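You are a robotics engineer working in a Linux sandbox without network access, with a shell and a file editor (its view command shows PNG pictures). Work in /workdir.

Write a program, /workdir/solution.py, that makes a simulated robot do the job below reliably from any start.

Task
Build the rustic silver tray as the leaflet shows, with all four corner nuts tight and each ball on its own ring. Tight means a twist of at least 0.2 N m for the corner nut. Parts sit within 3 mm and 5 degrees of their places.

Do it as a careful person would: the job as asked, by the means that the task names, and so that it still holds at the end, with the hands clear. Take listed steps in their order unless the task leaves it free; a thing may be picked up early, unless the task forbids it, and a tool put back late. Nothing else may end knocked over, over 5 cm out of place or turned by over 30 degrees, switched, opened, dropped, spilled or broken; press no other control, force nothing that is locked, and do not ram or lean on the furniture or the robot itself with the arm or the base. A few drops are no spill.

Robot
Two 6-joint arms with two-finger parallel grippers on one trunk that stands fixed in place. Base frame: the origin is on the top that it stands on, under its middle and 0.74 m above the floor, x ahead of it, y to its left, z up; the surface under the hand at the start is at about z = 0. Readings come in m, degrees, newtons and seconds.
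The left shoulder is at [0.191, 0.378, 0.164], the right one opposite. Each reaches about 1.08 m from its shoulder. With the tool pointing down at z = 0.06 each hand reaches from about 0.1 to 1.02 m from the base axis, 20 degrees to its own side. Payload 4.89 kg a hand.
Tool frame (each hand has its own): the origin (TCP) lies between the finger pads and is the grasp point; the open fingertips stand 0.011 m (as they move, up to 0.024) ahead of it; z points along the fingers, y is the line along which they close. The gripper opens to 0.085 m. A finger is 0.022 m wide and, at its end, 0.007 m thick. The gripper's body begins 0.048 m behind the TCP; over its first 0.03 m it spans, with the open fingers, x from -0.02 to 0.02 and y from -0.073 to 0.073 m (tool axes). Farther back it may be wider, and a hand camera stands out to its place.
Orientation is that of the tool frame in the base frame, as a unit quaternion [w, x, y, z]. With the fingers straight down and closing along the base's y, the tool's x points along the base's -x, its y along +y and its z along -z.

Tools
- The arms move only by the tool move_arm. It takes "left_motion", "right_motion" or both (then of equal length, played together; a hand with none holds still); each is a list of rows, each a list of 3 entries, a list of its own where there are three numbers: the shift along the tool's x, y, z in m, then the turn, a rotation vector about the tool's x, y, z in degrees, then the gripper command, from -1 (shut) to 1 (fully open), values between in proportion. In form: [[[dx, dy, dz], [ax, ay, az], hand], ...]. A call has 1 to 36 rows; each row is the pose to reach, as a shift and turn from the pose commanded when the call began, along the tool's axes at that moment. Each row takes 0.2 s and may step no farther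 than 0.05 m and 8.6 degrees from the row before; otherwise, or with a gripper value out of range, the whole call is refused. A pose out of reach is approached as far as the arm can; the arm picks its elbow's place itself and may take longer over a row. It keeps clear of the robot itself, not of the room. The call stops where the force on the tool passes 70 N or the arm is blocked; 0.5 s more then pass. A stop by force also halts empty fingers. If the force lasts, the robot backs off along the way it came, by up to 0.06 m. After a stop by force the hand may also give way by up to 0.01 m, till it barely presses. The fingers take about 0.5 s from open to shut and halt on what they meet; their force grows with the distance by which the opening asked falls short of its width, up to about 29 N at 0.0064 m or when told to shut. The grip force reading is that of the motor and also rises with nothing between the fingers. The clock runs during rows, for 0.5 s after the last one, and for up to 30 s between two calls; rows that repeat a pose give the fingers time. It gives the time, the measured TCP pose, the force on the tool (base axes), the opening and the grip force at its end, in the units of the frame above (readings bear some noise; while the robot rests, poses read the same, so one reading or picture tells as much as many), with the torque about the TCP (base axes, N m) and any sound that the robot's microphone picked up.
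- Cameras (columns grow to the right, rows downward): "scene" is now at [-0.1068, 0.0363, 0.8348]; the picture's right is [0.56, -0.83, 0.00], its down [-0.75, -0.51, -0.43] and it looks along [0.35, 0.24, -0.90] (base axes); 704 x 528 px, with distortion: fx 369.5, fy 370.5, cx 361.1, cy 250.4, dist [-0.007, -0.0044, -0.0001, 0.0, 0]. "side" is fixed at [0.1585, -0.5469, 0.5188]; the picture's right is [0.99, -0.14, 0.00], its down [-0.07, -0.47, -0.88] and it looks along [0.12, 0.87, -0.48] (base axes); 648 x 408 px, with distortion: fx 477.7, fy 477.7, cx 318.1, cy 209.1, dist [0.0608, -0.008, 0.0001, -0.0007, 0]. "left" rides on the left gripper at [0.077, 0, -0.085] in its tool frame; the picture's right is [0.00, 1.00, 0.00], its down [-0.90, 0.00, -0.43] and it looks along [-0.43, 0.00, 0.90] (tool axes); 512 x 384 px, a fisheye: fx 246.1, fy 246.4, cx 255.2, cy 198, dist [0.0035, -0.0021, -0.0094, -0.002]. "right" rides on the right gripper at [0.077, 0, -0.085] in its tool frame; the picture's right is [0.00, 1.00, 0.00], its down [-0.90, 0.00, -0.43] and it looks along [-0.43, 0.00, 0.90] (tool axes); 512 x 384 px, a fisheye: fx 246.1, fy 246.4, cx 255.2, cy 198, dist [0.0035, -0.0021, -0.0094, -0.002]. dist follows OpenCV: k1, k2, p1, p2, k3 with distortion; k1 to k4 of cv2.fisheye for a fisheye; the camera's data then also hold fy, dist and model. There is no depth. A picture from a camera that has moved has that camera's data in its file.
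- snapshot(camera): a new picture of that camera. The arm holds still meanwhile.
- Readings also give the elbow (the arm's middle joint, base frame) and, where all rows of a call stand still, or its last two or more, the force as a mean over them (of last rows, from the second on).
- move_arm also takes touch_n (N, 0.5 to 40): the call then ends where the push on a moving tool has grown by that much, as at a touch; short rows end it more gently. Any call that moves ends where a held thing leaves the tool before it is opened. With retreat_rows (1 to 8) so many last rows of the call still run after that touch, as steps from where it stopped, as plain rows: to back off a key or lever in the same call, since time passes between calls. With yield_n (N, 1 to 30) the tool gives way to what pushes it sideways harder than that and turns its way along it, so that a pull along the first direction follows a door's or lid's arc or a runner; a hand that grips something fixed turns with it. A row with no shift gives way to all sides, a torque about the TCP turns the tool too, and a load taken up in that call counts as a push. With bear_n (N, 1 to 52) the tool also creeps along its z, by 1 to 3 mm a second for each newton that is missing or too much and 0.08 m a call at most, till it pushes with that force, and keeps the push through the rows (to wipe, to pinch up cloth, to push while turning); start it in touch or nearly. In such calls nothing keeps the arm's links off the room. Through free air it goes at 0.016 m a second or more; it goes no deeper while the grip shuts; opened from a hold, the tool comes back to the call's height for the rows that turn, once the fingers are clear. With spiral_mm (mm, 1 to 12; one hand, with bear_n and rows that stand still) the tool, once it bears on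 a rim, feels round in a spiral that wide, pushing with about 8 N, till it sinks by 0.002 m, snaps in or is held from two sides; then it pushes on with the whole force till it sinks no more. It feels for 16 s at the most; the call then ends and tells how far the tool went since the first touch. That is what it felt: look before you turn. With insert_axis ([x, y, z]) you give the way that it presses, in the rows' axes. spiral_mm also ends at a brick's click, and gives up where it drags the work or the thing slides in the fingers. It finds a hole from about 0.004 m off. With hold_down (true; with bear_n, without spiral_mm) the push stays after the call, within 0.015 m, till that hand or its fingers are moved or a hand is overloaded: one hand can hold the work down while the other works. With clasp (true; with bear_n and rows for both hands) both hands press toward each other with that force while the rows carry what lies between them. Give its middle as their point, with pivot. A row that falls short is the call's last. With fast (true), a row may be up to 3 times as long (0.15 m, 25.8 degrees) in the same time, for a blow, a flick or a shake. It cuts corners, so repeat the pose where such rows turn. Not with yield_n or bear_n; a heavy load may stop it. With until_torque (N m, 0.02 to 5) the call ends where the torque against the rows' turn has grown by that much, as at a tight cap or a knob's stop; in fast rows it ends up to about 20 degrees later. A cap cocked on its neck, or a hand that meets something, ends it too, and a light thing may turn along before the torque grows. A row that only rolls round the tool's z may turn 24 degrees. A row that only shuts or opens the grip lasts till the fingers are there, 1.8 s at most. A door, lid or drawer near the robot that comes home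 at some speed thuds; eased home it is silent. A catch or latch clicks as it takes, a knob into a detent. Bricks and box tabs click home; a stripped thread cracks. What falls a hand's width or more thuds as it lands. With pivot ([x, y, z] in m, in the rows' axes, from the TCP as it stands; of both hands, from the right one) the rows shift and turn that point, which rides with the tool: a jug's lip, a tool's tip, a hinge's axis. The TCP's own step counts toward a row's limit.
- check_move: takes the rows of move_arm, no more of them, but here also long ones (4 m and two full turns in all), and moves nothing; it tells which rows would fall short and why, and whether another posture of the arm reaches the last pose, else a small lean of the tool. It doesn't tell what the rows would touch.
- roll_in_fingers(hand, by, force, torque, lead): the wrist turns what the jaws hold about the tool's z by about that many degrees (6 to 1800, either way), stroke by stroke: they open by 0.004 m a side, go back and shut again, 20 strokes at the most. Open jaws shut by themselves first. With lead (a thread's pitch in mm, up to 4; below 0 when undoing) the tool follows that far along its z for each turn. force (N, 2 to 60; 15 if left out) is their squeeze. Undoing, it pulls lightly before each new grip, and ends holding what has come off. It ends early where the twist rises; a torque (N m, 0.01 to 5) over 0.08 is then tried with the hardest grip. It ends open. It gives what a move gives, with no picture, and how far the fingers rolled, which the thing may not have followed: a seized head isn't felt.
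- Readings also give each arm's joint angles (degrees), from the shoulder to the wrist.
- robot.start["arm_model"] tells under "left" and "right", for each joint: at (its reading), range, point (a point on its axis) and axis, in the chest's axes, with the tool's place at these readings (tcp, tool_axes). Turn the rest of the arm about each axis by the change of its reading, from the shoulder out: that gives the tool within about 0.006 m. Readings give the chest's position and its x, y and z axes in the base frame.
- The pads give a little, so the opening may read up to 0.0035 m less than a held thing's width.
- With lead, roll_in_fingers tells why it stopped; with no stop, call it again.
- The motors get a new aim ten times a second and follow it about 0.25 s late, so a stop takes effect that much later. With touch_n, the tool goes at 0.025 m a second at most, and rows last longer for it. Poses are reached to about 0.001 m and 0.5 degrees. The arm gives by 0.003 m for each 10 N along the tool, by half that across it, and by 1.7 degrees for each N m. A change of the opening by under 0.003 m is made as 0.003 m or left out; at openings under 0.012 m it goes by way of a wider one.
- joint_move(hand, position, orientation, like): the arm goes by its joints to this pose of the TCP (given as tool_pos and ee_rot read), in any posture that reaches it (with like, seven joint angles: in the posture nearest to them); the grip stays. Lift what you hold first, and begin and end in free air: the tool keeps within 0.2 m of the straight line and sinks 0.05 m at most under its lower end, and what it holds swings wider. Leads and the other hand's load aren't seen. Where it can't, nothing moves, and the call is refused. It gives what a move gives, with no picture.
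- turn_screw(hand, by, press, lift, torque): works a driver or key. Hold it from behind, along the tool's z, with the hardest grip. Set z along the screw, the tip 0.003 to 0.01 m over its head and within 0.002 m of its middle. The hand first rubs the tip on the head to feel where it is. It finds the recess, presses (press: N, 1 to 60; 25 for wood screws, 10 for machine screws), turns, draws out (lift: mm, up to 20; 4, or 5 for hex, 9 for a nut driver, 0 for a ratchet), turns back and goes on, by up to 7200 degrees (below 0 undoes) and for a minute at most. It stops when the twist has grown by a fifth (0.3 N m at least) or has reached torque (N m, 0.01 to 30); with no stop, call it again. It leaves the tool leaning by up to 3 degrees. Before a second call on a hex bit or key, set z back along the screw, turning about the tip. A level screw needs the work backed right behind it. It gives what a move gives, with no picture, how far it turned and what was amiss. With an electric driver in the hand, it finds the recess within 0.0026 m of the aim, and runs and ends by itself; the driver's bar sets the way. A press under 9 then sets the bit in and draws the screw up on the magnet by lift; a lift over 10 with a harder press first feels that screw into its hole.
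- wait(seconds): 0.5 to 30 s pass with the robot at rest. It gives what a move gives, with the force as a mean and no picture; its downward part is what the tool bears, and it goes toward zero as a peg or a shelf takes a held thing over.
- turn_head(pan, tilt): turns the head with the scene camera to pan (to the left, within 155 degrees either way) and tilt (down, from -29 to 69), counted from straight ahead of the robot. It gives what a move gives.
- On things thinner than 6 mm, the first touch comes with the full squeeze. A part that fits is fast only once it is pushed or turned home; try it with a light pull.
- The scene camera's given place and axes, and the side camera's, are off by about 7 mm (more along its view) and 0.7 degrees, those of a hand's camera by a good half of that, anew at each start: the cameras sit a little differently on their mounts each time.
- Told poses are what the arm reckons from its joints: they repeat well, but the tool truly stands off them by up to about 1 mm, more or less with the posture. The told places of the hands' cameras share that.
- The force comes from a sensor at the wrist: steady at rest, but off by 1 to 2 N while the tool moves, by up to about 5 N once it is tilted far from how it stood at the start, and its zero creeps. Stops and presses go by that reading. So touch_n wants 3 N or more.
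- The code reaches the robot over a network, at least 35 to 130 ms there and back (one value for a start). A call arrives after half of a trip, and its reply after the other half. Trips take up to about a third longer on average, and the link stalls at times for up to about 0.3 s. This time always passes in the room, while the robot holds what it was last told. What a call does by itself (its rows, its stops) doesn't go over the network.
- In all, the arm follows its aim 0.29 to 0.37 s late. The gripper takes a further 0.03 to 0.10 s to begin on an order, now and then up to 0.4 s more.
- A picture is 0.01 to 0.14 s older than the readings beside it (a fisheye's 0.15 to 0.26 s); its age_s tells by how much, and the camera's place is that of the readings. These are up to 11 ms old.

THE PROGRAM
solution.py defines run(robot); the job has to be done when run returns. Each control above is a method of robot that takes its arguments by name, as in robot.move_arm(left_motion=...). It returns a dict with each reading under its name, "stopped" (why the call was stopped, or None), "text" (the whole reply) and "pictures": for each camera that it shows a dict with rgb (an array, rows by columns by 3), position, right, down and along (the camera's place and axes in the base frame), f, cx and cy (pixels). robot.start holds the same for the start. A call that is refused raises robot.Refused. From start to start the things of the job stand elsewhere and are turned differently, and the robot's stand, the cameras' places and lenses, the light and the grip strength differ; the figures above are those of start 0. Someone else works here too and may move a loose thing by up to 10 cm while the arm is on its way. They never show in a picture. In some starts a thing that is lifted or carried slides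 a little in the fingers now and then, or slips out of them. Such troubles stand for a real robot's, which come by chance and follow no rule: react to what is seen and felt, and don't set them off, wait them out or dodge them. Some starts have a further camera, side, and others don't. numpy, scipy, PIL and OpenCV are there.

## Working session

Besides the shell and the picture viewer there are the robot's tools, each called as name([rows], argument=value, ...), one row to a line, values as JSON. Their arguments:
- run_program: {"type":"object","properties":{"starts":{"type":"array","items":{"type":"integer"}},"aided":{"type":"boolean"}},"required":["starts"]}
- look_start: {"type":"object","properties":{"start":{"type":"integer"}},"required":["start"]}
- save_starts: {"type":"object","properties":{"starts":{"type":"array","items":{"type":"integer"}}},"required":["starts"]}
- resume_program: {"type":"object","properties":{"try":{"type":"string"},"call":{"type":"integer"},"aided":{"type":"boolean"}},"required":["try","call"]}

Start 0 reads:
clock: 0.0
left_tool_pos: [0.3507, 0.8897, 0.3089]
left_ee_rot: [0.0, 0.0, 1.0, 0.0]
left_wrist_force: [0.0, 0.0, 0.0]
left_moment: [0.0, 0.0, 0.0]
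left_finger_gap: 0.0853
left_gripper_force: 0.1
left_joint angles: [-72.3, 6.1, 0.0, 89.0, 95.2, 90.0, -72.3]
left_elbow: [0.0812, 0.461, 0.5868]
right_tool_pos: [0.4673, 0.0859, 0.3233]
right_ee_rot: [0.001, 0.001, 1.0, 0.001]
right_wrist_force: [0.0, 0.0, 0.0]
right_moment: [0.0, 0.0, 0.0]
right_finger_gap: 0.0853
right_gripper_force: 0.0
right_joint angles: [39.3, 19.7, 0.0, 70.2, 89.9, 90.0, 39.3]
right_elbow: [0.1661, -0.3238, 0.564]
chest position: [0.0001, -0.0001, 0.1639]
chest axes: [[1.0, 0.0, 0.0], [0.0, 1.0, 0.0], [0.0, 0.0, 1.0]]
head pan, tilt: [34.3, 64.8]
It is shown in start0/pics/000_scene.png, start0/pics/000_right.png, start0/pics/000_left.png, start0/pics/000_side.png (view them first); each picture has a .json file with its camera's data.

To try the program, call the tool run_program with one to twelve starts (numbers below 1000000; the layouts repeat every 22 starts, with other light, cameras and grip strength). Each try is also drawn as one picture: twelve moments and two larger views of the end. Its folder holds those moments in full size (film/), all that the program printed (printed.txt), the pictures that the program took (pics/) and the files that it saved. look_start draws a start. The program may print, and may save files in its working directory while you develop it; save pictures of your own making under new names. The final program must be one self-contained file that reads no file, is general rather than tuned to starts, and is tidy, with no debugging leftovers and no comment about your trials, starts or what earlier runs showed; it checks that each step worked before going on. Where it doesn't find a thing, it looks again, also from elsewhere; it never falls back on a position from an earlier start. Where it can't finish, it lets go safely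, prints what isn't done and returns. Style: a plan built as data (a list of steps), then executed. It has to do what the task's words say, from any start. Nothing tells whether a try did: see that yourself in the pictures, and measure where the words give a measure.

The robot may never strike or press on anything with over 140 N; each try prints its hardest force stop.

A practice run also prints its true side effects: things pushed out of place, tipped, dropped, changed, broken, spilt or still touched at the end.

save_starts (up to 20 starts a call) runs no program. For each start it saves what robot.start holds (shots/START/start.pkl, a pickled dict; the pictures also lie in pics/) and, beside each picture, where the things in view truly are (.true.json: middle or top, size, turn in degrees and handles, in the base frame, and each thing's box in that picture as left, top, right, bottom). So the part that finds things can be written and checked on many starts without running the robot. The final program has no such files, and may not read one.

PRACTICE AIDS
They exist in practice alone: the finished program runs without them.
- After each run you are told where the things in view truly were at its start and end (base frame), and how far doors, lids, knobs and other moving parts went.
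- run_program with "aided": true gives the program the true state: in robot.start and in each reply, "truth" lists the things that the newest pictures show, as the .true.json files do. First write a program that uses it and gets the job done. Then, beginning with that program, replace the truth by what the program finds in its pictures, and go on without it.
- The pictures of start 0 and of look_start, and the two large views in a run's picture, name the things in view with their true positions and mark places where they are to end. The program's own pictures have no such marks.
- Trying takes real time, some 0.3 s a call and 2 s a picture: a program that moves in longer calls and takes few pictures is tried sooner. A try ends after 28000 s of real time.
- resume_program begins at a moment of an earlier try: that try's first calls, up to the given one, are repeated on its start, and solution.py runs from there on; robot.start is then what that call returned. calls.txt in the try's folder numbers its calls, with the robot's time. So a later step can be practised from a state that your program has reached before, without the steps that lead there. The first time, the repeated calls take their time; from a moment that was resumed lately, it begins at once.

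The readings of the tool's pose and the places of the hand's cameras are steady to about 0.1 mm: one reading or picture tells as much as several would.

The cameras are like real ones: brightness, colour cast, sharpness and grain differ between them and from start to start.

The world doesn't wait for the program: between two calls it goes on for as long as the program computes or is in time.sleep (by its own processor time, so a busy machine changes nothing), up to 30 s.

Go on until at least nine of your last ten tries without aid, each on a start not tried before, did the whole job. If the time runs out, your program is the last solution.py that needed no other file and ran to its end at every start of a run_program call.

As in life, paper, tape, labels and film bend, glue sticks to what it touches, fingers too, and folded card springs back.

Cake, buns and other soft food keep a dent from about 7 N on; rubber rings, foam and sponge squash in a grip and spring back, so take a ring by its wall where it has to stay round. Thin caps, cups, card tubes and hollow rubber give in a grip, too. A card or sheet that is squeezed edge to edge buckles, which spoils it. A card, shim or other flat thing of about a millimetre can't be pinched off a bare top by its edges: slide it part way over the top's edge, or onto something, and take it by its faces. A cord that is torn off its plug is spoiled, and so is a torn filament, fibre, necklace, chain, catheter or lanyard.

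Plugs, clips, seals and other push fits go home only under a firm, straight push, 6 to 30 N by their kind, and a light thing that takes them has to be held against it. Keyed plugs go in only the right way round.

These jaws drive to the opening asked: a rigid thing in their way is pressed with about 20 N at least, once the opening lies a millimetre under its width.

```bash
cd /workdir; ls -laR . | head -50; cat start0/pics/*.json
```

```text
.:
total 16
drwxr-xr-x  4 agent agent 4096 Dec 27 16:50 .
drwxr-xr-x 22 root  root  4096 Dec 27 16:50 ..
drwxr-xr-x  2 agent agent 4096 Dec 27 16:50 pics
drwxr-xr-x  3 agent agent 4096 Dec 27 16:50 start0

./pics:
total 8
drwxr-xr-x 2 agent agent 4096 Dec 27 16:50 .
drwxr-xr-x 4 agent agent 4096 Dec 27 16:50 ..

./start0:
total 12
drwxr-xr-x 3 agent agent 4096 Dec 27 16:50 .
drwxr-xr-x 4 agent agent 4096 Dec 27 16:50 ..
drwxr-xr-x 2 agent agent 4096 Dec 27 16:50 pics

./start0/pics:
total 1504
drwxr-xr-x 2 agent agent   4096 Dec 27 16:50 .
drwxr-xr-x 3 agent agent   4096 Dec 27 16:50 ..
-rw-r--r-- 1 agent agent    271 Jan  1  1970 000_left.json
-rw-r--r-- 1 agent agent 305090 Jan  1  1970 000_left.png
-rw-r--r-- 1 agent agent    273 Jan  1  1970 000_right.json
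-rw-r--r-- 1 agent agent 303277 Jan  1  1970 000_right.png
-rw-r--r-- 1 agent agent    273 Jan  1  1970 000_scene.json
-rw-r--r-- 1 agent agent 523825 Jan  1  1970 000_scene.png
-rw-r--r-- 1 agent agent    277 Jan  1  1970 000_side.json
-rw-r--r-- 1 agent agent 375913 Jan  1  1970 000_side.png
{"position": [0.2728, 0.8903, 0.3941], "right": [0.0012, 1.0, -0.0005], "down": [0.902, -0.0009, 0.4318], "along": [0.4318, -0.001, -0.902], "f": 246.1, "cx": 255.2, "cy": 198.0, "fy": 246.4, "dist": [0.0035, -0.0021, -0.0094, -0.002], "model": "fisheye", "age_s": 0.202}{"position": [0.3905, 0.0861, 0.4071], "right": [0.0019, 1.0, 0.0003], "down": [0.9015, -0.0019, 0.4328], "along": [0.4328, -0.0006, -0.9015], "f": 246.1, "cx": 255.2, "cy": 198.0, "fy": 246.4, "dist": [0.0035, -0.0021, -0.0094, -0.002], "model": "fisheye", "age_s": 0.173}{"position": [-0.1068, 0.0363, 0.8348], "right": [0.5638, -0.8259, 0.0], "down": [-0.7474, -0.5101, -0.4257], "along": [0.3516, 0.24, -0.9049], "f": 369.5, "cx": 361.1, "cy": 250.4, "fy": 370.5, "dist": [-0.007, -0.0044, -0.0001, 0.0, 0], "model": "radial", "age_s": 0.024}{"position": [0.1585, -0.5469, 0.5188], "right": [0.9899, -0.1414, 0.0], "down": [-0.0672, -0.4703, -0.8799], "along": [0.1244, 0.8711, -0.4751], "f": 477.7, "cx": 318.1, "cy": 209.1, "fy": 477.7, "dist": [0.0608, -0.008, 0.0001, -0.0007, 0], "model": "radial", "age_s": 0.085}
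```

View /workdir/start0/pics/000_scene.png

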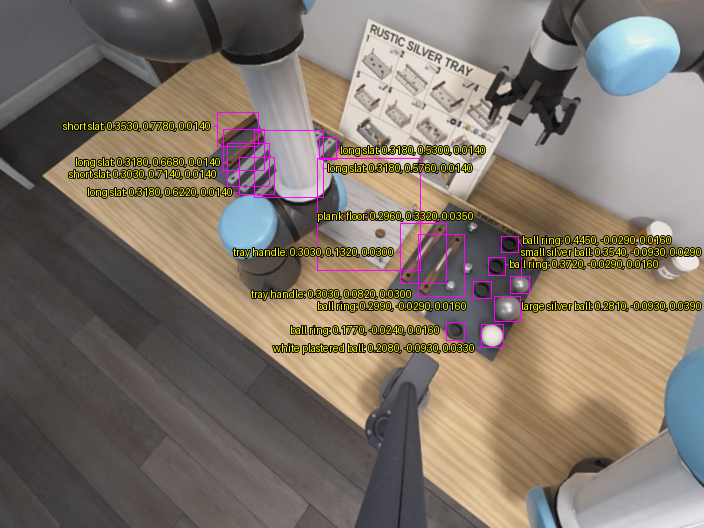

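View /workdir/start0/pics/000_right.png

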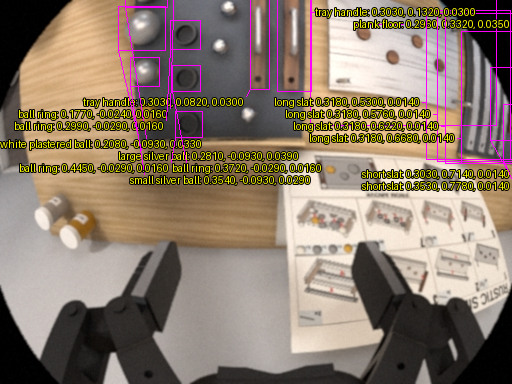

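View /workdir/start0/pics/000_left.png

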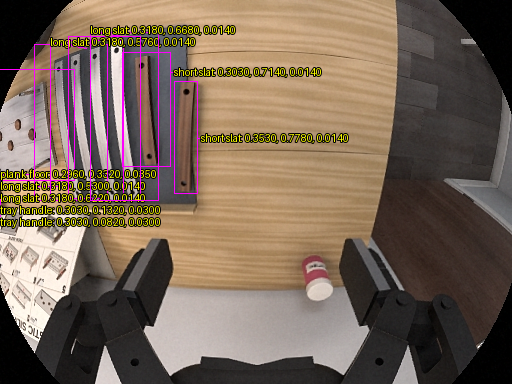

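View /workdir/start0/pics/000_side.png

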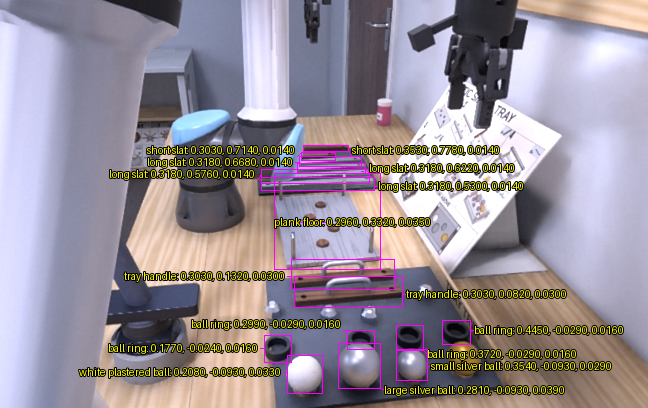

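save_starts(starts=[0,1,2,3,4,5,6,7,8,9,10,11,12,13,14,15,16,17,18,19])

```text
shots/0: start.pkl, pics/000_scene.true.json, pics/000_right.true.json, pics/000_left.true.json, pics/000_side.true.json
shots/1: start.pkl, pics/000_scene.true.json, pics/000_right.true.json, pics/000_left.true.json, pics/000_side.true.json
shots/2: start.pkl, pics/000_scene.true.json, pics/000_right.true.json, pics/000_left.true.json, pics/000_side.true.json
shots/3: start.pkl, pics/000_scene.true.json, pics/000_right.true.json, pics/000_left.true.json, pics/000_side.true.json
shots/4: start.pkl, pics/000_scene.true.json, pics/000_right.true.json, pics/000_left.true.json, pics/000_side.true.json
shots/5: start.pkl, pics/000_scene.true.json, pics/000_right.true.json, pics/000_left.true.json, pics/000_side.true.json
shots/6: start.pkl, pics/000_scene.true.json, pics/000_right.true.json, pics/000_left.true.json, pics/000_side.true.json
shots/7: start.pkl, pics/000_scene.true.json, pics/000_right.true.json, pics/000_left.true.json, pics/000_side.true.json
shots/8: start.pkl, pics/000_scene.true.json, pics/000_right.true.json, pics/000_left.true.json, pics/000_side.true.json
shots/9: start.pkl, pics/000_scene.true.json, pics/000_right.true.json, pics/000_left.true.json, pics/000_side.true.json
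shots/10: start.pkl, pics/000_scene.true.json, pics/000_right.true.json, pics/000_left.true.json, pics/000_side.true.json
shots/11: start.pkl, pics/000_scene.true.json, pics/000_right.true.json, pics/000_left.true.json, pics/000_side.true.json
shots/12: start.pkl, pics/000_scene.true.json, pics/000_right.true.json, pics/000_left.true.json, pics/000_side.true.json
shots/13: start.pkl, pics/000_scene.true.json, pics/000_right.true.json, pics/000_left.true.json, pics/000_side.true.json
shots/14: start.pkl, pics/000_scene.true.json, pics/000_right.true.json, pics/000_left.true.json, pics/000_side.true.json
shots/15: start.pkl, pics/000_scene.true.json, pics/000_right.true.json, pics/000_left.true.json, pics/000_side.true.json
shots/16: start.pkl, pics/000_scene.true.json, pics/000_right.true.json, pics/000_left.true.json, pics/000_side.true.json
shots/17: start.pkl, pics/000_scene.true.json, pics/000_right.true.json, pics/000_left.true.json, pics/000_side.true.json
shots/18: start.pkl, pics/000_scene.true.json, pics/000_right.true.json, pics/000_left.true.json, pics/000_side.true.json
shots/19: start.pkl, pics/000_scene.true.json, pics/000_right.true.json, pics/000_left.true.json, pics/000_side.true.json
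```

```bash
cd /workdir; ls -R shots | head -40; ls pics | head; nproc; free -g; python3 -c "import cv2, scipy, numpy; print(cv2.__version__, scipy.__version__, numpy.__version__)"; python3 --version; pip list 2>/dev/null
```

```text
shots:
0
1
10
11
12
13
14
15
16
17
18
19
2
3
4
5
6
7
8
9

shots/0:
pics
start.pkl

shots/0/pics:
000_left.json
000_left.png
000_left.true.json
000_right.json
000_right.png
000_right.true.json
000_scene.json
000_scene.png
000_scene.true.json
000_side.json
000_side.png
000_side.true.json

2
               total        used        free      shared  buff/cache   available
Mem:               3           0           3           0           0           3
Swap:              0           0           0
4.12.0 1.16.1 2.3.5
Python 3.13.15
```

```bash
cd /workdir; cat shots/0/pics/000_scene.true.json; echo; python3 -c "
import pickle
d=pickle.load(open('shots/0/start.pkl','rb'))
for k,v in d.items():
    if k=='pictures':
        for c,p in v.items(): print(c,{a:(b if a!='rgb' else b.shape) for a,b in p.items()})
    else: print(k,':',v)
"
```

```text
{"time_s": 0.0, "things": [{"name": "plank floor", "centre": [0.296, 0.332, 0.035], "size": [0.28, 0.18, 0.07], "yaw": -89.0, "tilt": 0, "foot_top_z": [0.0, 0.071], "box": [317, 158, 420, 270]}, {"name": "long slat", "centre": [0.318, 0.53, 0.014], "size": [0.28, 0.022, 0.012], "yaw": 0.0, "tilt": 0, "foot_top_z": [0.008, 0.02], "box": [319, 137, 336, 159]}, {"name": "long slat", "centre": [0.318, 0.576, 0.014], "size": [0.28, 0.022, 0.012], "yaw": 0.0, "tilt": 0, "foot_top_z": [0.008, 0.02], "box": [254, 130, 323, 197]}, {"name": "long slat", "centre": [0.318, 0.622, 0.014], "size": [0.28, 0.022, 0.012], "yaw": 0.0, "tilt": 0, "foot_top_z": [0.008, 0.02], "box": [239, 157, 274, 194]}, {"name": "long slat",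 "centre": [0.318, 0.668, 0.014], "size": [0.28, 0.022, 0.012], "yaw": 0.0, "tilt": 0, "foot_top_z": [0.008, 0.02], "box": [227, 143, 269, 186]}, {"name": "short slat", "centre": [0.303, 0.714, 0.014], "size": [0.18, 0.022, 0.012], "yaw": 0.0, "tilt": 0, "foot_top_z": [0.008, 0.02], "box": [223, 129, 264, 170]}, {"name": "short slat", "centre": [0.353, 0.778, 0.014], "size": [0.18, 0.022, 0.012], "yaw": 174.0, "tilt": 0, "foot_top_z": [0.008, 0.02], "box": [217, 112, 258, 146]}, {"name": "tray handle", "centre": [0.303, 0.132, 0.03], "size": [0.18, 0.022, 0.044], "yaw": 0.0, "tilt": 0, "foot_top_z": [0.008, 0.052], "box": [400, 223, 446, 283]}, {"name": "tray handle", "centre": [0.303, 0.082, 0.03], "size": [0.18, 0.022, 0.044], "yaw": 0.0, "tilt": 0, "foot_top_z": [0.008, 0.052], "box": [418, 234, 464, 296]}, {"name": "ball ring", "centre": [0.177, -0.024, 0.016], "size": [0.038, 0.038, 0.015], "yaw": 119.0, "tilt": 0, "foot_top_z": [0.008, 0.023], "box": [446, 322, 464, 340]}, {"name": "white plastered ball", "centre": [0.208, -0.093, 0.033], "size": [0.046, 0.046, 0.046], "yaw": -90.0, "tilt": 0, "foot_top_z": [0.01, 0.056], "box": [481, 324, 503, 347]}, {"name": "ball ring", "centre": [0.299, -0.029, 0.016], "size": [0.038, 0.038, 0.015], "yaw": -90.0, "tilt": 0, "foot_top_z": [0.008, 0.023], "box": [473, 281, 491, 298]}, {"name": "large silver ball", "centre": [0.281, -0.093, 0.039], "size": [0.056, 0.056, 0.056], "yaw": -90.0, "tilt": 0, "foot_top_z": [0.011, 0.067], "box": [494, 296, 520, 321]}, {"name": "ball ring", "centre": [0.372, -0.029, 0.016], "size": [0.038, 0.038, 0.015], "yaw": -90.0, "tilt": 0, "foot_top_z": [0.008, 0.023], "box": [488, 257, 505, 275]}, {"name": "small silver ball", "centre": [0.354, -0.093, 0.029], "size": [0.04, 0.04, 0.04], "yaw": -90.0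, "tilt": 0, "foot_top_z": [0.009, 0.049], "box": [510, 276, 529, 293]}, {"name": "ball ring", "centre": [0.445, -0.029, 0.016], "size": [0.038, 0.038, 0.015], "yaw": -90.0, "tilt": 0, "foot_top_z": [0.008, 0.023], "box": [501, 236, 518, 252]}]}
stopped : None
text : clock: 0.0
left_tool_pos: [0.3507, 0.8897, 0.3089]
left_ee_rot: [0.0, 0.0, 1.0, 0.0]
left_wrist_force: [0.0, 0.0, 0.0]
left_moment: [0.0, 0.0, 0.0]
left_finger_gap: 0.0853
left_gripper_force: 0.1
left_joint angles: [-72.3, 6.1, 0.0, 89.0, 95.2, 90.0, -72.3]
left_elbow: [0.0812, 0.461, 0.5868]
right_tool_pos: [0.4673, 0.0859, 0.3233]
right_ee_rot: [0.001, 0.001, 1.0, 0.001]
right_wrist_force: [0.0, 0.0, 0.0]
right_moment: [0.0, 0.0, 0.0]
right_finger_gap: 0.0853
right_gripper_force: 0.0
right_joint angles: [39.3, 19.7, 0.0, 70.2, 89.9, 90.0, 39.3]
right_elbow: [0.1661, -0.3238, 0.564]
chest position: [0.0001, -0.0001, 0.1639]
chest axes: [[1.0, 0.0, 0.0], [0.0, 1.0, 0.0], [0.0, 0.0, 1.0]]
head pan, tilt: [34.3, 64.8]
clock : 0.0
left_tool_pos : [0.3507, 0.8897, 0.3089]
left_ee_rot : [0.0, 0.0, 1.0, 0.0]
left_wrist_force : [0.0, 0.0, 0.0]
left_moment : [0.0, 0.0, 0.0]
left_finger_gap : 0.0853
left_gripper_force : 0.1
left_joint angles : [-72.3, 6.1, 0.0, 89.0, 95.2, 90.0, -72.3]
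left_elbow : [0.0812, 0.461, 0.5868]
right_tool_pos : [0.4673, 0.0859, 0.3233]
right_ee_rot : [0.001, 0.001, 1.0, 0.001]
right_wrist_force : [0.0, 0.0, 0.0]
right_moment : [0.0, 0.0, 0.0]
right_finger_gap : 0.0853
right_gripper_force : 0.0
right_joint angles : [39.3, 19.7, 0.0, 70.2, 89.9, 90.0, 39.3]
right_elbow : [0.1661, -0.3238, 0.564]
chest position : [0.0001, -0.0001, 0.1639]
chest axes : [[1.0, 0.0, 0.0], [0.0, 1.0, 0.0], [0.0, 0.0, 1.0]]
head pan, tilt : [34.3, 64.8]
scene {'position': array([-0.1068,  0.0363,  0.8348]), 'right': array([ 0.5638, -0.8259,  0.    ]), 'down': array([-0.7474, -0.5101, -0.4257]), 'along': array([ 0.3516,  0.24  , -0.9049]), 'f': 369.5, 'cx': 361.1, 'cy': 250.4, 'fy': 370.5, 'dist': array([-0.007 , -0.0044, -0.0001,  0.    ,  0.    ]), 'model': 'radial', 'age_s': 0.024, 'rgb': (528, 704, 3)}
right {'position': array([0.3905, 0.0861, 0.4071]), 'right': array([1.9e-03, 1.0e+00, 3.0e-04]), 'down': array([ 0.9015, -0.0019,  0.4328]), 'along': array([ 4.328e-01, -6.000e-04, -9.015e-01]), 'f': 246.1, 'cx': 255.2, 'cy': 198.0, 'fy': 246.4, 'dist': array([ 0.0035, -0.0021, -0.0094, -0.002 ]), 'model': 'fisheye', 'age_s': 0.173, 'rgb': (384, 512, 3)}
left {'position': array([0.2728, 0.8903, 0.3941]), 'right': array([ 1.2e-03,  1.0e+00, -5.0e-04]), 'down': array([ 9.020e-01, -9.000e-04,  4.318e-01]), 'along': array([ 0.4318, -0.001 , -0.902 ]), 'f': 246.1, 'cx': 255.2, 'cy': 198.0, 'fy': 246.4, 'dist': array([ 0.0035, -0.0021, -0.0094, -0.002 ]), 'model': 'fisheye', 'age_s': 0.202, 'rgb': (384, 512, 3)}
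side {'position': array([ 0.1585, -0.5469,  0.5188]), 'right': array([ 0.9899, -0.1414,  0.    ]), 'down': array([-0.0672, -0.4703, -0.8799]), 'along': array([ 0.1244,  0.8711, -0.4751]), 'f': 477.7, 'cx': 318.1, 'cy': 209.1, 'fy': 477.7, 'dist': array([ 0.0608, -0.008 ,  0.0001, -0.0007,  0.    ]), 'model': 'radial', 'age_s': 0.085, 'rgb': (408, 648, 3)}
arm_model : {'left': {'at': [-72.28, 6.14, 0.0, 89.04, 95.2, 89.99, -72.31], 'range': [[-170.0, 170.0], [-95.0, 112.0], [0.0, 0.0], [2.0, 164.0], [-66.0, 273.0], [-170.0, 170.0], [-175.0, 175.0]], 'point': [[0.06, 0.42, 0.0], [0.1915, 0.378, 0.0], [0.1915, 0.378, 0.0], [0.0805, 0.4612, 0.4226], [0.1993, 0.833, 0.3872], [0.3203, 0.7944, 0.3872], [0.3508, 0.8896, 0.2872]], 'axis': [[0.0, 0.0, -1.0], [-0.9525, 0.3044, 0.0], [0.0, 0.0, 0.0], [-0.9525, 0.3044, 0.0], [0.9525, -0.3044, 0.0], [0.3044, 0.9525, 0.0002], [-0.0002, -0.0002, 1.0]], 'slides': [False, False, False, False, False, False, False], 'tcp': [0.3508, 0.8897, 0.1452], 'tool_axes': [[-1.0, 0.0005, -0.0002], [0.0005, 1.0, 0.0002], [0.0002, 0.0002, -1.0]]}, 'right': {'at': [39.26, 19.68, 0.0, 70.17, 89.93, 90.0, 39.33], 'range': [[-170.0, 170.0], [-95.0, 112.0], [0.0, 0.0], [2.0, 164.0], [-66.0, 273.0], [-170.0, 170.0], [-175.0, 175.0]], 'point': [[0.06, -0.42, 0.0], [-0.0273, -0.3131, 0.0], [-0.0273, -0.3131, 0.0], [0.1664, -0.324, 0.4002], [0.4699, -0.0759, 0.4012], [0.3896, 0.0224, 0.4012], [0.4671, 0.0858, 0.3014]], 'axis': [[0.0, 0.0, 1.0], [-0.6328, 0.7743, 0.0], [0.0, 0.0, 0.0], [-0.6328, 0.7743, 0.0], [0.6328, -0.7743, 0.0], [-0.7743, -0.6328, -0.0015], [0.0011, 0.001, -1.0]], 'slides': [False, False, False, False, False, False, False], 'tcp': [0.4673, 0.0859, 0.1593], 'tool_axes': [[-1.0, 0.0013, -0.0011], [0.0013, 1.0, 0.001], [0.0011, 0.001, -1.0]]}}
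```

View /workdir/shots/0/pics/000_scene.png

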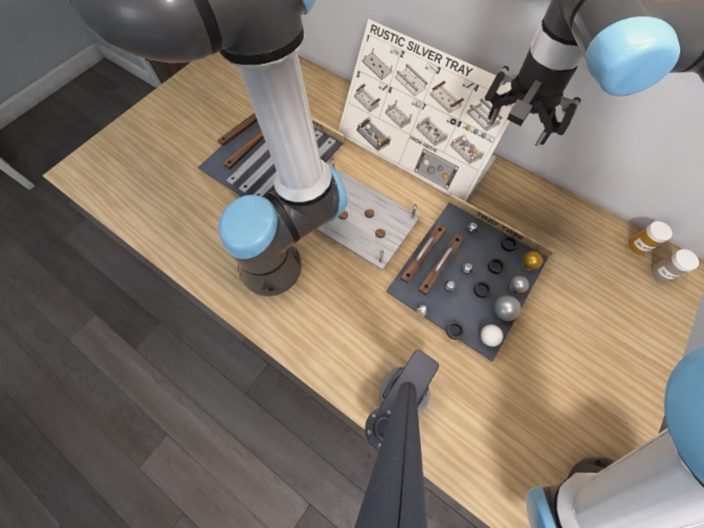

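```bash
cd /workdir; mkdir -p v; cat > montage.py <<'E'
import sys,cv2,numpy as np
def montage(files,out,cols=3,w=None,labels=None):
    ims=[cv2.imread(f) if isinstance(f,str) else f for f in files]
    if w: ims=[cv2.resize(i,(w,int(i.shape[0]*w/i.shape[1])),interpolation=cv2.INTER_AREA if w<i.shape[1] else cv2.INTER_CUBIC) for i in ims]
    H=max(i.shape[0] for i in ims);W=max(i.shape[1] for i in ims)
    rows=(len(ims)+cols-1)//cols
    M=np.zeros((rows*H,cols*W,3),np.uint8)
    for k,i in enumerate(ims):
        M[k//cols*H:k//cols*H+i.shape[0],k%cols*W:k%cols*W+i.shape[1]]=i
        t=labels[k] if labels else (files[k][-30:] if isinstance(files[k],str) else str(k))
        cv2.putText(M,t,(k%cols*W+4,k//cols*H+14),0,0.45,(0,255,255),1)
    cv2.imwrite(out,M)
if __name__=='__main__':
    montage(sys.argv[4:],sys.argv[1],int(sys.argv[2]),int(sys.argv[3]) or None)
E
python3 montage.py v/m1.png 3 640 shots/{1,2,3,4,5,6,7,8,9}/pics/000_scene.png
python3 montage.py v/m2.png 3 640 shots/{10,11,12,13,14,15,16,17,18}/pics/000_scene.png
python3 - <<'E'
import json,glob,pickle
for s in range(20):
    d=pickle.load(open(f'/workdir/shots/{s}/start.pkl','rb'))
    T={}
    for f in glob.glob(f'/workdir/shots/{s}/pics/*.true.json'):
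        for t in json.load(open(f))['things']:
            T[(t['name'],tuple(t['centre']))]=t
    print(s,'L',d['left_tool_pos'],'R',d['right_tool_pos'],d['head pan, tilt'],list(d['pictures']),d['chest position'],d['arm_model']['left']['point'][0],d['arm_model']['right']['point'][0])
    if s<5:
      for k in sorted(T): print('    ',k,T[k]['size'],T[k]['yaw'])
E
```

```text
0 L [0.3507, 0.8897, 0.3089] R [0.4673, 0.0859, 0.3233] [34.3, 64.8] ['scene', 'right', 'left', 'side'] [0.0001, -0.0001, 0.1639] [0.06, 0.42, 0.0] [0.06, -0.42, 0.0]
     ('ball ring', (0.177, -0.024, 0.016)) [0.038, 0.038, 0.015] 119.0
     ('ball ring', (0.299, -0.029, 0.016)) [0.038, 0.038, 0.015] -90.0
     ('ball ring', (0.372, -0.029, 0.016)) [0.038, 0.038, 0.015] -90.0
     ('ball ring', (0.445, -0.029, 0.016)) [0.038, 0.038, 0.015] -90.0
     ('large silver ball', (0.281, -0.093, 0.039)) [0.056, 0.056, 0.056] -90.0
     ('long slat', (0.318, 0.53, 0.014)) [0.28, 0.022, 0.012] 0.0
     ('long slat', (0.318, 0.576, 0.014)) [0.28, 0.022, 0.012] 0.0
     ('long slat', (0.318, 0.622, 0.014)) [0.28, 0.022, 0.012] 0.0
     ('long slat', (0.318, 0.668, 0.014)) [0.28, 0.022, 0.012] 0.0
     ('plank floor', (0.296, 0.332, 0.035)) [0.28, 0.18, 0.07] -89.0
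     ('short slat', (0.303, 0.714, 0.014)) [0.18, 0.022, 0.012] 0.0
     ('short slat', (0.353, 0.778, 0.014)) [0.18, 0.022, 0.012] 174.0
     ('small silver ball', (0.354, -0.093, 0.029)) [0.04, 0.04, 0.04] -90.0
     ('tray handle', (0.303, 0.082, 0.03)) [0.18, 0.022, 0.044] 0.0
     ('tray handle', (0.303, 0.132, 0.03)) [0.18, 0.022, 0.044] 0.0
     ('white plastered ball', (0.208, -0.093, 0.033)) [0.046, 0.046, 0.046] -90.0
1 L [0.3986, 0.5027, 0.3495] R [0.4749, -0.0043, 0.2997] [35.9, 62.1] ['scene', 'right', 'left', 'side'] [0.0001, -0.0001, 0.164] [0.06, 0.42, 0.0] [0.06, -0.42, 0.0]
     ('ball ring', (0.226, -0.029, 0.016)) [0.038, 0.038, 0.015] -90.0
     ('ball ring', (0.299, -0.029, 0.016)) [0.038, 0.038, 0.015] -90.0
     ('ball ring', (0.372, -0.029, 0.016)) [0.038, 0.038, 0.015] -90.0
     ('ball ring', (0.445, -0.029, 0.016)) [0.038, 0.038, 0.015] -90.0
     ('large silver ball', (0.281, -0.093, 0.039)) [0.056, 0.056, 0.056] -90.0
     ('long slat', (0.318, 0.53, 0.014)) [0.28, 0.022, 0.012] 0.0
     ('long slat', (0.318, 0.576, 0.014)) [0.28, 0.022, 0.012] 0.0
     ('long slat', (0.318, 0.622, 0.014)) [0.28, 0.022, 0.012] 0.0
     ('long slat', (0.318, 0.668, 0.014)) [0.28, 0.022, 0.012] 0.0
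     ('plank floor', (0.322, 0.319, 0.035)) [0.28, 0.18, 0.07] -8.0
     ('short slat', (0.277, 0.775, 0.014)) [0.18, 0.022, 0.012] -173.0
     ('short slat', (0.303, 0.714, 0.014)) [0.18, 0.022, 0.012] 0.0
     ('small silver ball', (0.354, -0.093, 0.029)) [0.04, 0.04, 0.04] -90.0
     ('tray handle', (0.303, 0.082, 0.03)) [0.18, 0.022, 0.044] 0.0
     ('tray handle', (0.303, 0.132, 0.03)) [0.18, 0.022, 0.044] 0.0
     ('white plastered ball', (0.208, -0.093, 0.033)) [0.046, 0.046, 0.046] -90.0
2 L [0.4673, -0.0838, 0.3123] R [0.3778, -0.4758, 0.3565] [-26.9, 60.5] ['scene', 'right', 'left', 'side'] [0.0003, -0.0, 0.1639] [0.06, 0.42, 0.0] [0.06, -0.42, 0.0]
     ('ball ring', (0.276, -0.579, 0.016)) [0.038, 0.038, 0.015] -90.0
     ('ball ring', (0.349, -0.579, 0.016)) [0.038, 0.038, 0.015] -90.0
     ('ball ring', (0.422, -0.579, 0.016)) [0.038, 0.038, 0.015] -90.0
     ('ball ring', (0.495, -0.579, 0.016)) [0.038, 0.038, 0.015] -90.0
     ('large silver ball', (0.331, -0.643, 0.039)) [0.056, 0.056, 0.056] -90.0
     ('long slat', (0.368, -0.02, 0.014)) [0.28, 0.022, 0.012] 0.0
     ('long slat', (0.368, 0.026, 0.014)) [0.28, 0.022, 0.012] 0.0
     ('long slat', (0.368, 0.072, 0.014)) [0.28, 0.022, 0.012] 0.0
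     ('long slat', (0.368, 0.118, 0.014)) [0.28, 0.022, 0.012] 0.0
     ('plank floor', (0.272, -0.201, 0.035)) [0.28, 0.18, 0.07] 15.0
     ('short slat', (0.353, 0.164, 0.014)) [0.18, 0.022, 0.012] 0.0
     ('short slat', (0.353, 0.21, 0.014)) [0.18, 0.022, 0.012] 0.0
     ('small silver ball', (0.404, -0.643, 0.029)) [0.04, 0.04, 0.04] -90.0
     ('tray handle', (0.353, -0.468, 0.03)) [0.18, 0.022, 0.044] 0.0
     ('tray handle', (0.353, -0.418, 0.03)) [0.18, 0.022, 0.044] 0.0
     ('white plastered ball', (0.258, -0.643, 0.033)) [0.046, 0.046, 0.046] -90.0
3 L [0.4747, -0.0158, 0.2695] R [0.2081, -0.9152, 0.2786] [-22.0, 54.2] ['scene', 'right', 'left', 'side'] [-0.0001, -0.0, 0.1641] [0.06, 0.42, 0.0] [0.06, -0.42, 0.0]
     ('ball ring', (0.276, -0.579, 0.016)) [0.038, 0.038, 0.015] -90.0
     ('ball ring', (0.349, -0.579, 0.016)) [0.038, 0.038, 0.015] -90.0
     ('ball ring', (0.422, -0.579, 0.016)) [0.038, 0.038, 0.015] -90.0
     ('ball ring', (0.495, -0.579, 0.016)) [0.038, 0.038, 0.015] -90.0
     ('large silver ball', (0.331, -0.643, 0.039)) [0.056, 0.056, 0.056] -90.0
     ('long slat', (0.368, -0.02, 0.014)) [0.28, 0.022, 0.012] 0.0
     ('long slat', (0.368, 0.026, 0.014)) [0.28, 0.022, 0.012] 0.0
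     ('long slat', (0.368, 0.072, 0.014)) [0.28, 0.022, 0.012] 0.0
     ('long slat', (0.368, 0.118, 0.014)) [0.28, 0.022, 0.012] 0.0
     ('plank floor', (0.308, -0.23, 0.035)) [0.28, 0.18, 0.07] -159.0
     ('short slat', (0.348, 0.247, 0.012)) [0.18, 0.022, 0.012] 161.0
     ('short slat', (0.353, 0.164, 0.014)) [0.18, 0.022, 0.012] 0.0
     ('small silver ball', (0.404, -0.643, 0.029)) [0.04, 0.04, 0.04] -90.0
     ('tray handle', (0.353, -0.468, 0.03)) [0.18, 0.022, 0.044] 0.0
     ('tray handle', (0.353, -0.418, 0.03)) [0.18, 0.022, 0.044] 0.0
     ('white plastered ball', (0.258, -0.643, 0.033)) [0.046, 0.046, 0.046] -90.0
4 L [0.3495, 0.9032, 0.3273] R [0.4708, 0.0599, 0.2582] [25.0, 59.8] ['scene', 'right', 'left', 'side'] [0.0001, -0.0001, 0.164] [0.06, 0.42, 0.0] [0.06, -0.42, 0.0]
     ('ball ring', (0.226, -0.029, 0.016)) [0.038, 0.038, 0.015] -90.0
     ('ball ring', (0.299, -0.029, 0.016)) [0.038, 0.038, 0.015] -90.0
     ('ball ring', (0.372, -0.029, 0.016)) [0.038, 0.038, 0.015] -90.0
     ('ball ring', (0.445, -0.029, 0.016)) [0.038, 0.038, 0.015] -90.0
     ('large silver ball', (0.281, -0.093, 0.039)) [0.056, 0.056, 0.056] -90.0
     ('long slat', (0.318, 0.53, 0.014)) [0.28, 0.022, 0.012] 0.0
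     ('long slat', (0.318, 0.576, 0.014)) [0.28, 0.022, 0.012] 0.0
     ('long slat', (0.318, 0.622, 0.014)) [0.28, 0.022, 0.012] 0.0
     ('long slat', (0.318, 0.668, 0.014)) [0.28, 0.022, 0.012] 0.0
     ('plank floor', (0.241, 0.323, 0.035)) [0.28, 0.18, 0.07] 82.0
     ('short slat', (0.303, 0.714, 0.014)) [0.18, 0.022, 0.012] 0.0
     ('short slat', (0.303, 0.76, 0.014)) [0.18, 0.022, 0.012] 0.0
     ('small silver ball', (0.354, -0.093, 0.029)) [0.04, 0.04, 0.04] -90.0
     ('tray handle', (0.303, 0.082, 0.03)) [0.18, 0.022, 0.044] 0.0
     ('tray handle', (0.303, 0.132, 0.03)) [0.18, 0.022, 0.044] 0.0
     ('white plastered ball', (0.179, -0.104, 0.031)) [0.046, 0.046, 0.046] -92.0
5 L [0.3808, -0.0749, 0.3465] R [0.408, -0.4789, 0.2685] [-21.2, 59.5] ['scene', 'right', 'left', 'side'] [0.0, -0.0001, 0.164] [0.06, 0.42, 0.0] [0.06, -0.42, 0.0]
6 L [0.3514, 0.8874, 0.2889] R [0.4736, 0.0296, 0.2595] [31.5, 60.3] ['scene', 'right', 'left', 'side'] [-0.0, -0.0, 0.164] [0.06, 0.42, 0.0] [0.06, -0.42, 0.0]
7 L [0.31, 0.783, 0.2706] R [0.4648, 0.0932, 0.3156] [27.6, 63.6] ['scene', 'right', 'left', 'side'] [-0.0001, 0.0001, 0.1639] [0.06, 0.42, 0.0] [0.06, -0.42, 0.0]
8 L [0.3845, -0.0569, 0.3078] R [0.2067, -0.9271, 0.3558] [-30.4, 55.7] ['scene', 'right', 'left', 'side'] [0.0002, -0.0003, 0.1641] [0.06, 0.42, 0.0] [0.06, -0.42, 0.0]
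9 L [0.3573, 0.8889, 0.336] R [0.561, 0.0082, 0.306] [26.3, 65.5] ['scene', 'right', 'left', 'side'] [0.0, 0.0002, 0.1641] [0.06, 0.42, 0.0] [0.06, -0.42, 0.0]
10 L [0.4714, -0.0573, 0.2523] R [0.3816, -0.4937, 0.2929] [-24.5, 62.7] ['scene', 'right', 'left', 'side'] [0.0002, -0.0, 0.1642] [0.06, 0.42, 0.0] [0.06, -0.42, 0.0]
11 L [0.4674, -0.0855, 0.2839] R [0.4201, -0.482, 0.3451] [-20.0, 60.3] ['scene', 'right', 'left', 'side'] [-0.0, 0.0, 0.164] [0.06, 0.42, 0.0] [0.06, -0.42, 0.0]
12 L [0.3554, 0.8845, 0.2942] R [0.3875, 0.0158, 0.3441] [25.2, 60.8] ['scene', 'right', 'left', 'side'] [-0.0002, -0.0, 0.1638] [0.06, 0.42, 0.0] [0.06, -0.42, 0.0]
13 L [0.3516, 0.486, 0.2879] R [0.4732, 0.0396, 0.2869] [24.7, 62.2] ['scene', 'right', 'left', 'side'] [-0.0002, -0.0001, 0.1637] [0.06, 0.42, 0.0] [0.06, -0.42, 0.0]
14 L [0.3537, 0.887, 0.3551] R [0.4748, 0.0127, 0.3337] [34.6, 58.3] ['scene', 'right', 'left', 'side'] [0.0, -0.0001, 0.164] [0.06, 0.42, 0.0] [0.06, -0.42, 0.0]
15 L [0.4746, -0.0142, 0.2788] R [0.2079, -0.9125, 0.3421] [-30.3, 58.1] ['scene', 'right', 'left', 'side'] [-0.0001, 0.0, 0.164] [0.06, 0.42, 0.0] [0.06, -0.42, 0.0]
16 L [0.413, 0.4861, 0.2498] R [0.5139, -0.2818, 0.2716] [27.4, 62.4] ['scene', 'right', 'left', 'side'] [-0.0001, 0.0, 0.164] [0.06, 0.42, 0.0] [0.06, -0.42, 0.0]
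17 L [0.3568, 0.8935, 0.3359] R [0.3876, 0.0239, 0.348] [29.8, 60.8] ['scene', 'right', 'left', 'side'] [0.0001, 0.0001, 0.1639] [0.06, 0.42, 0.0] [0.06, -0.42, 0.0]
18 L [0.3974, 0.5112, 0.342] R [0.4666, 0.0882, 0.3017] [27.6, 62.3] ['scene', 'right', 'left', 'side'] [0.0001, 0.0001, 0.1641] [0.06, 0.42, 0.0] [0.06, -0.42, 0.0]
19 L [0.354, 0.8926, 0.3488] R [0.4745, 0.0193, 0.2843] [28.4, 54.1] ['scene', 'right', 'left', 'side'] [0.0, 0.0001, 0.1639] [0.06, 0.42, 0.0] [0.06, -0.42, 0.0]
```

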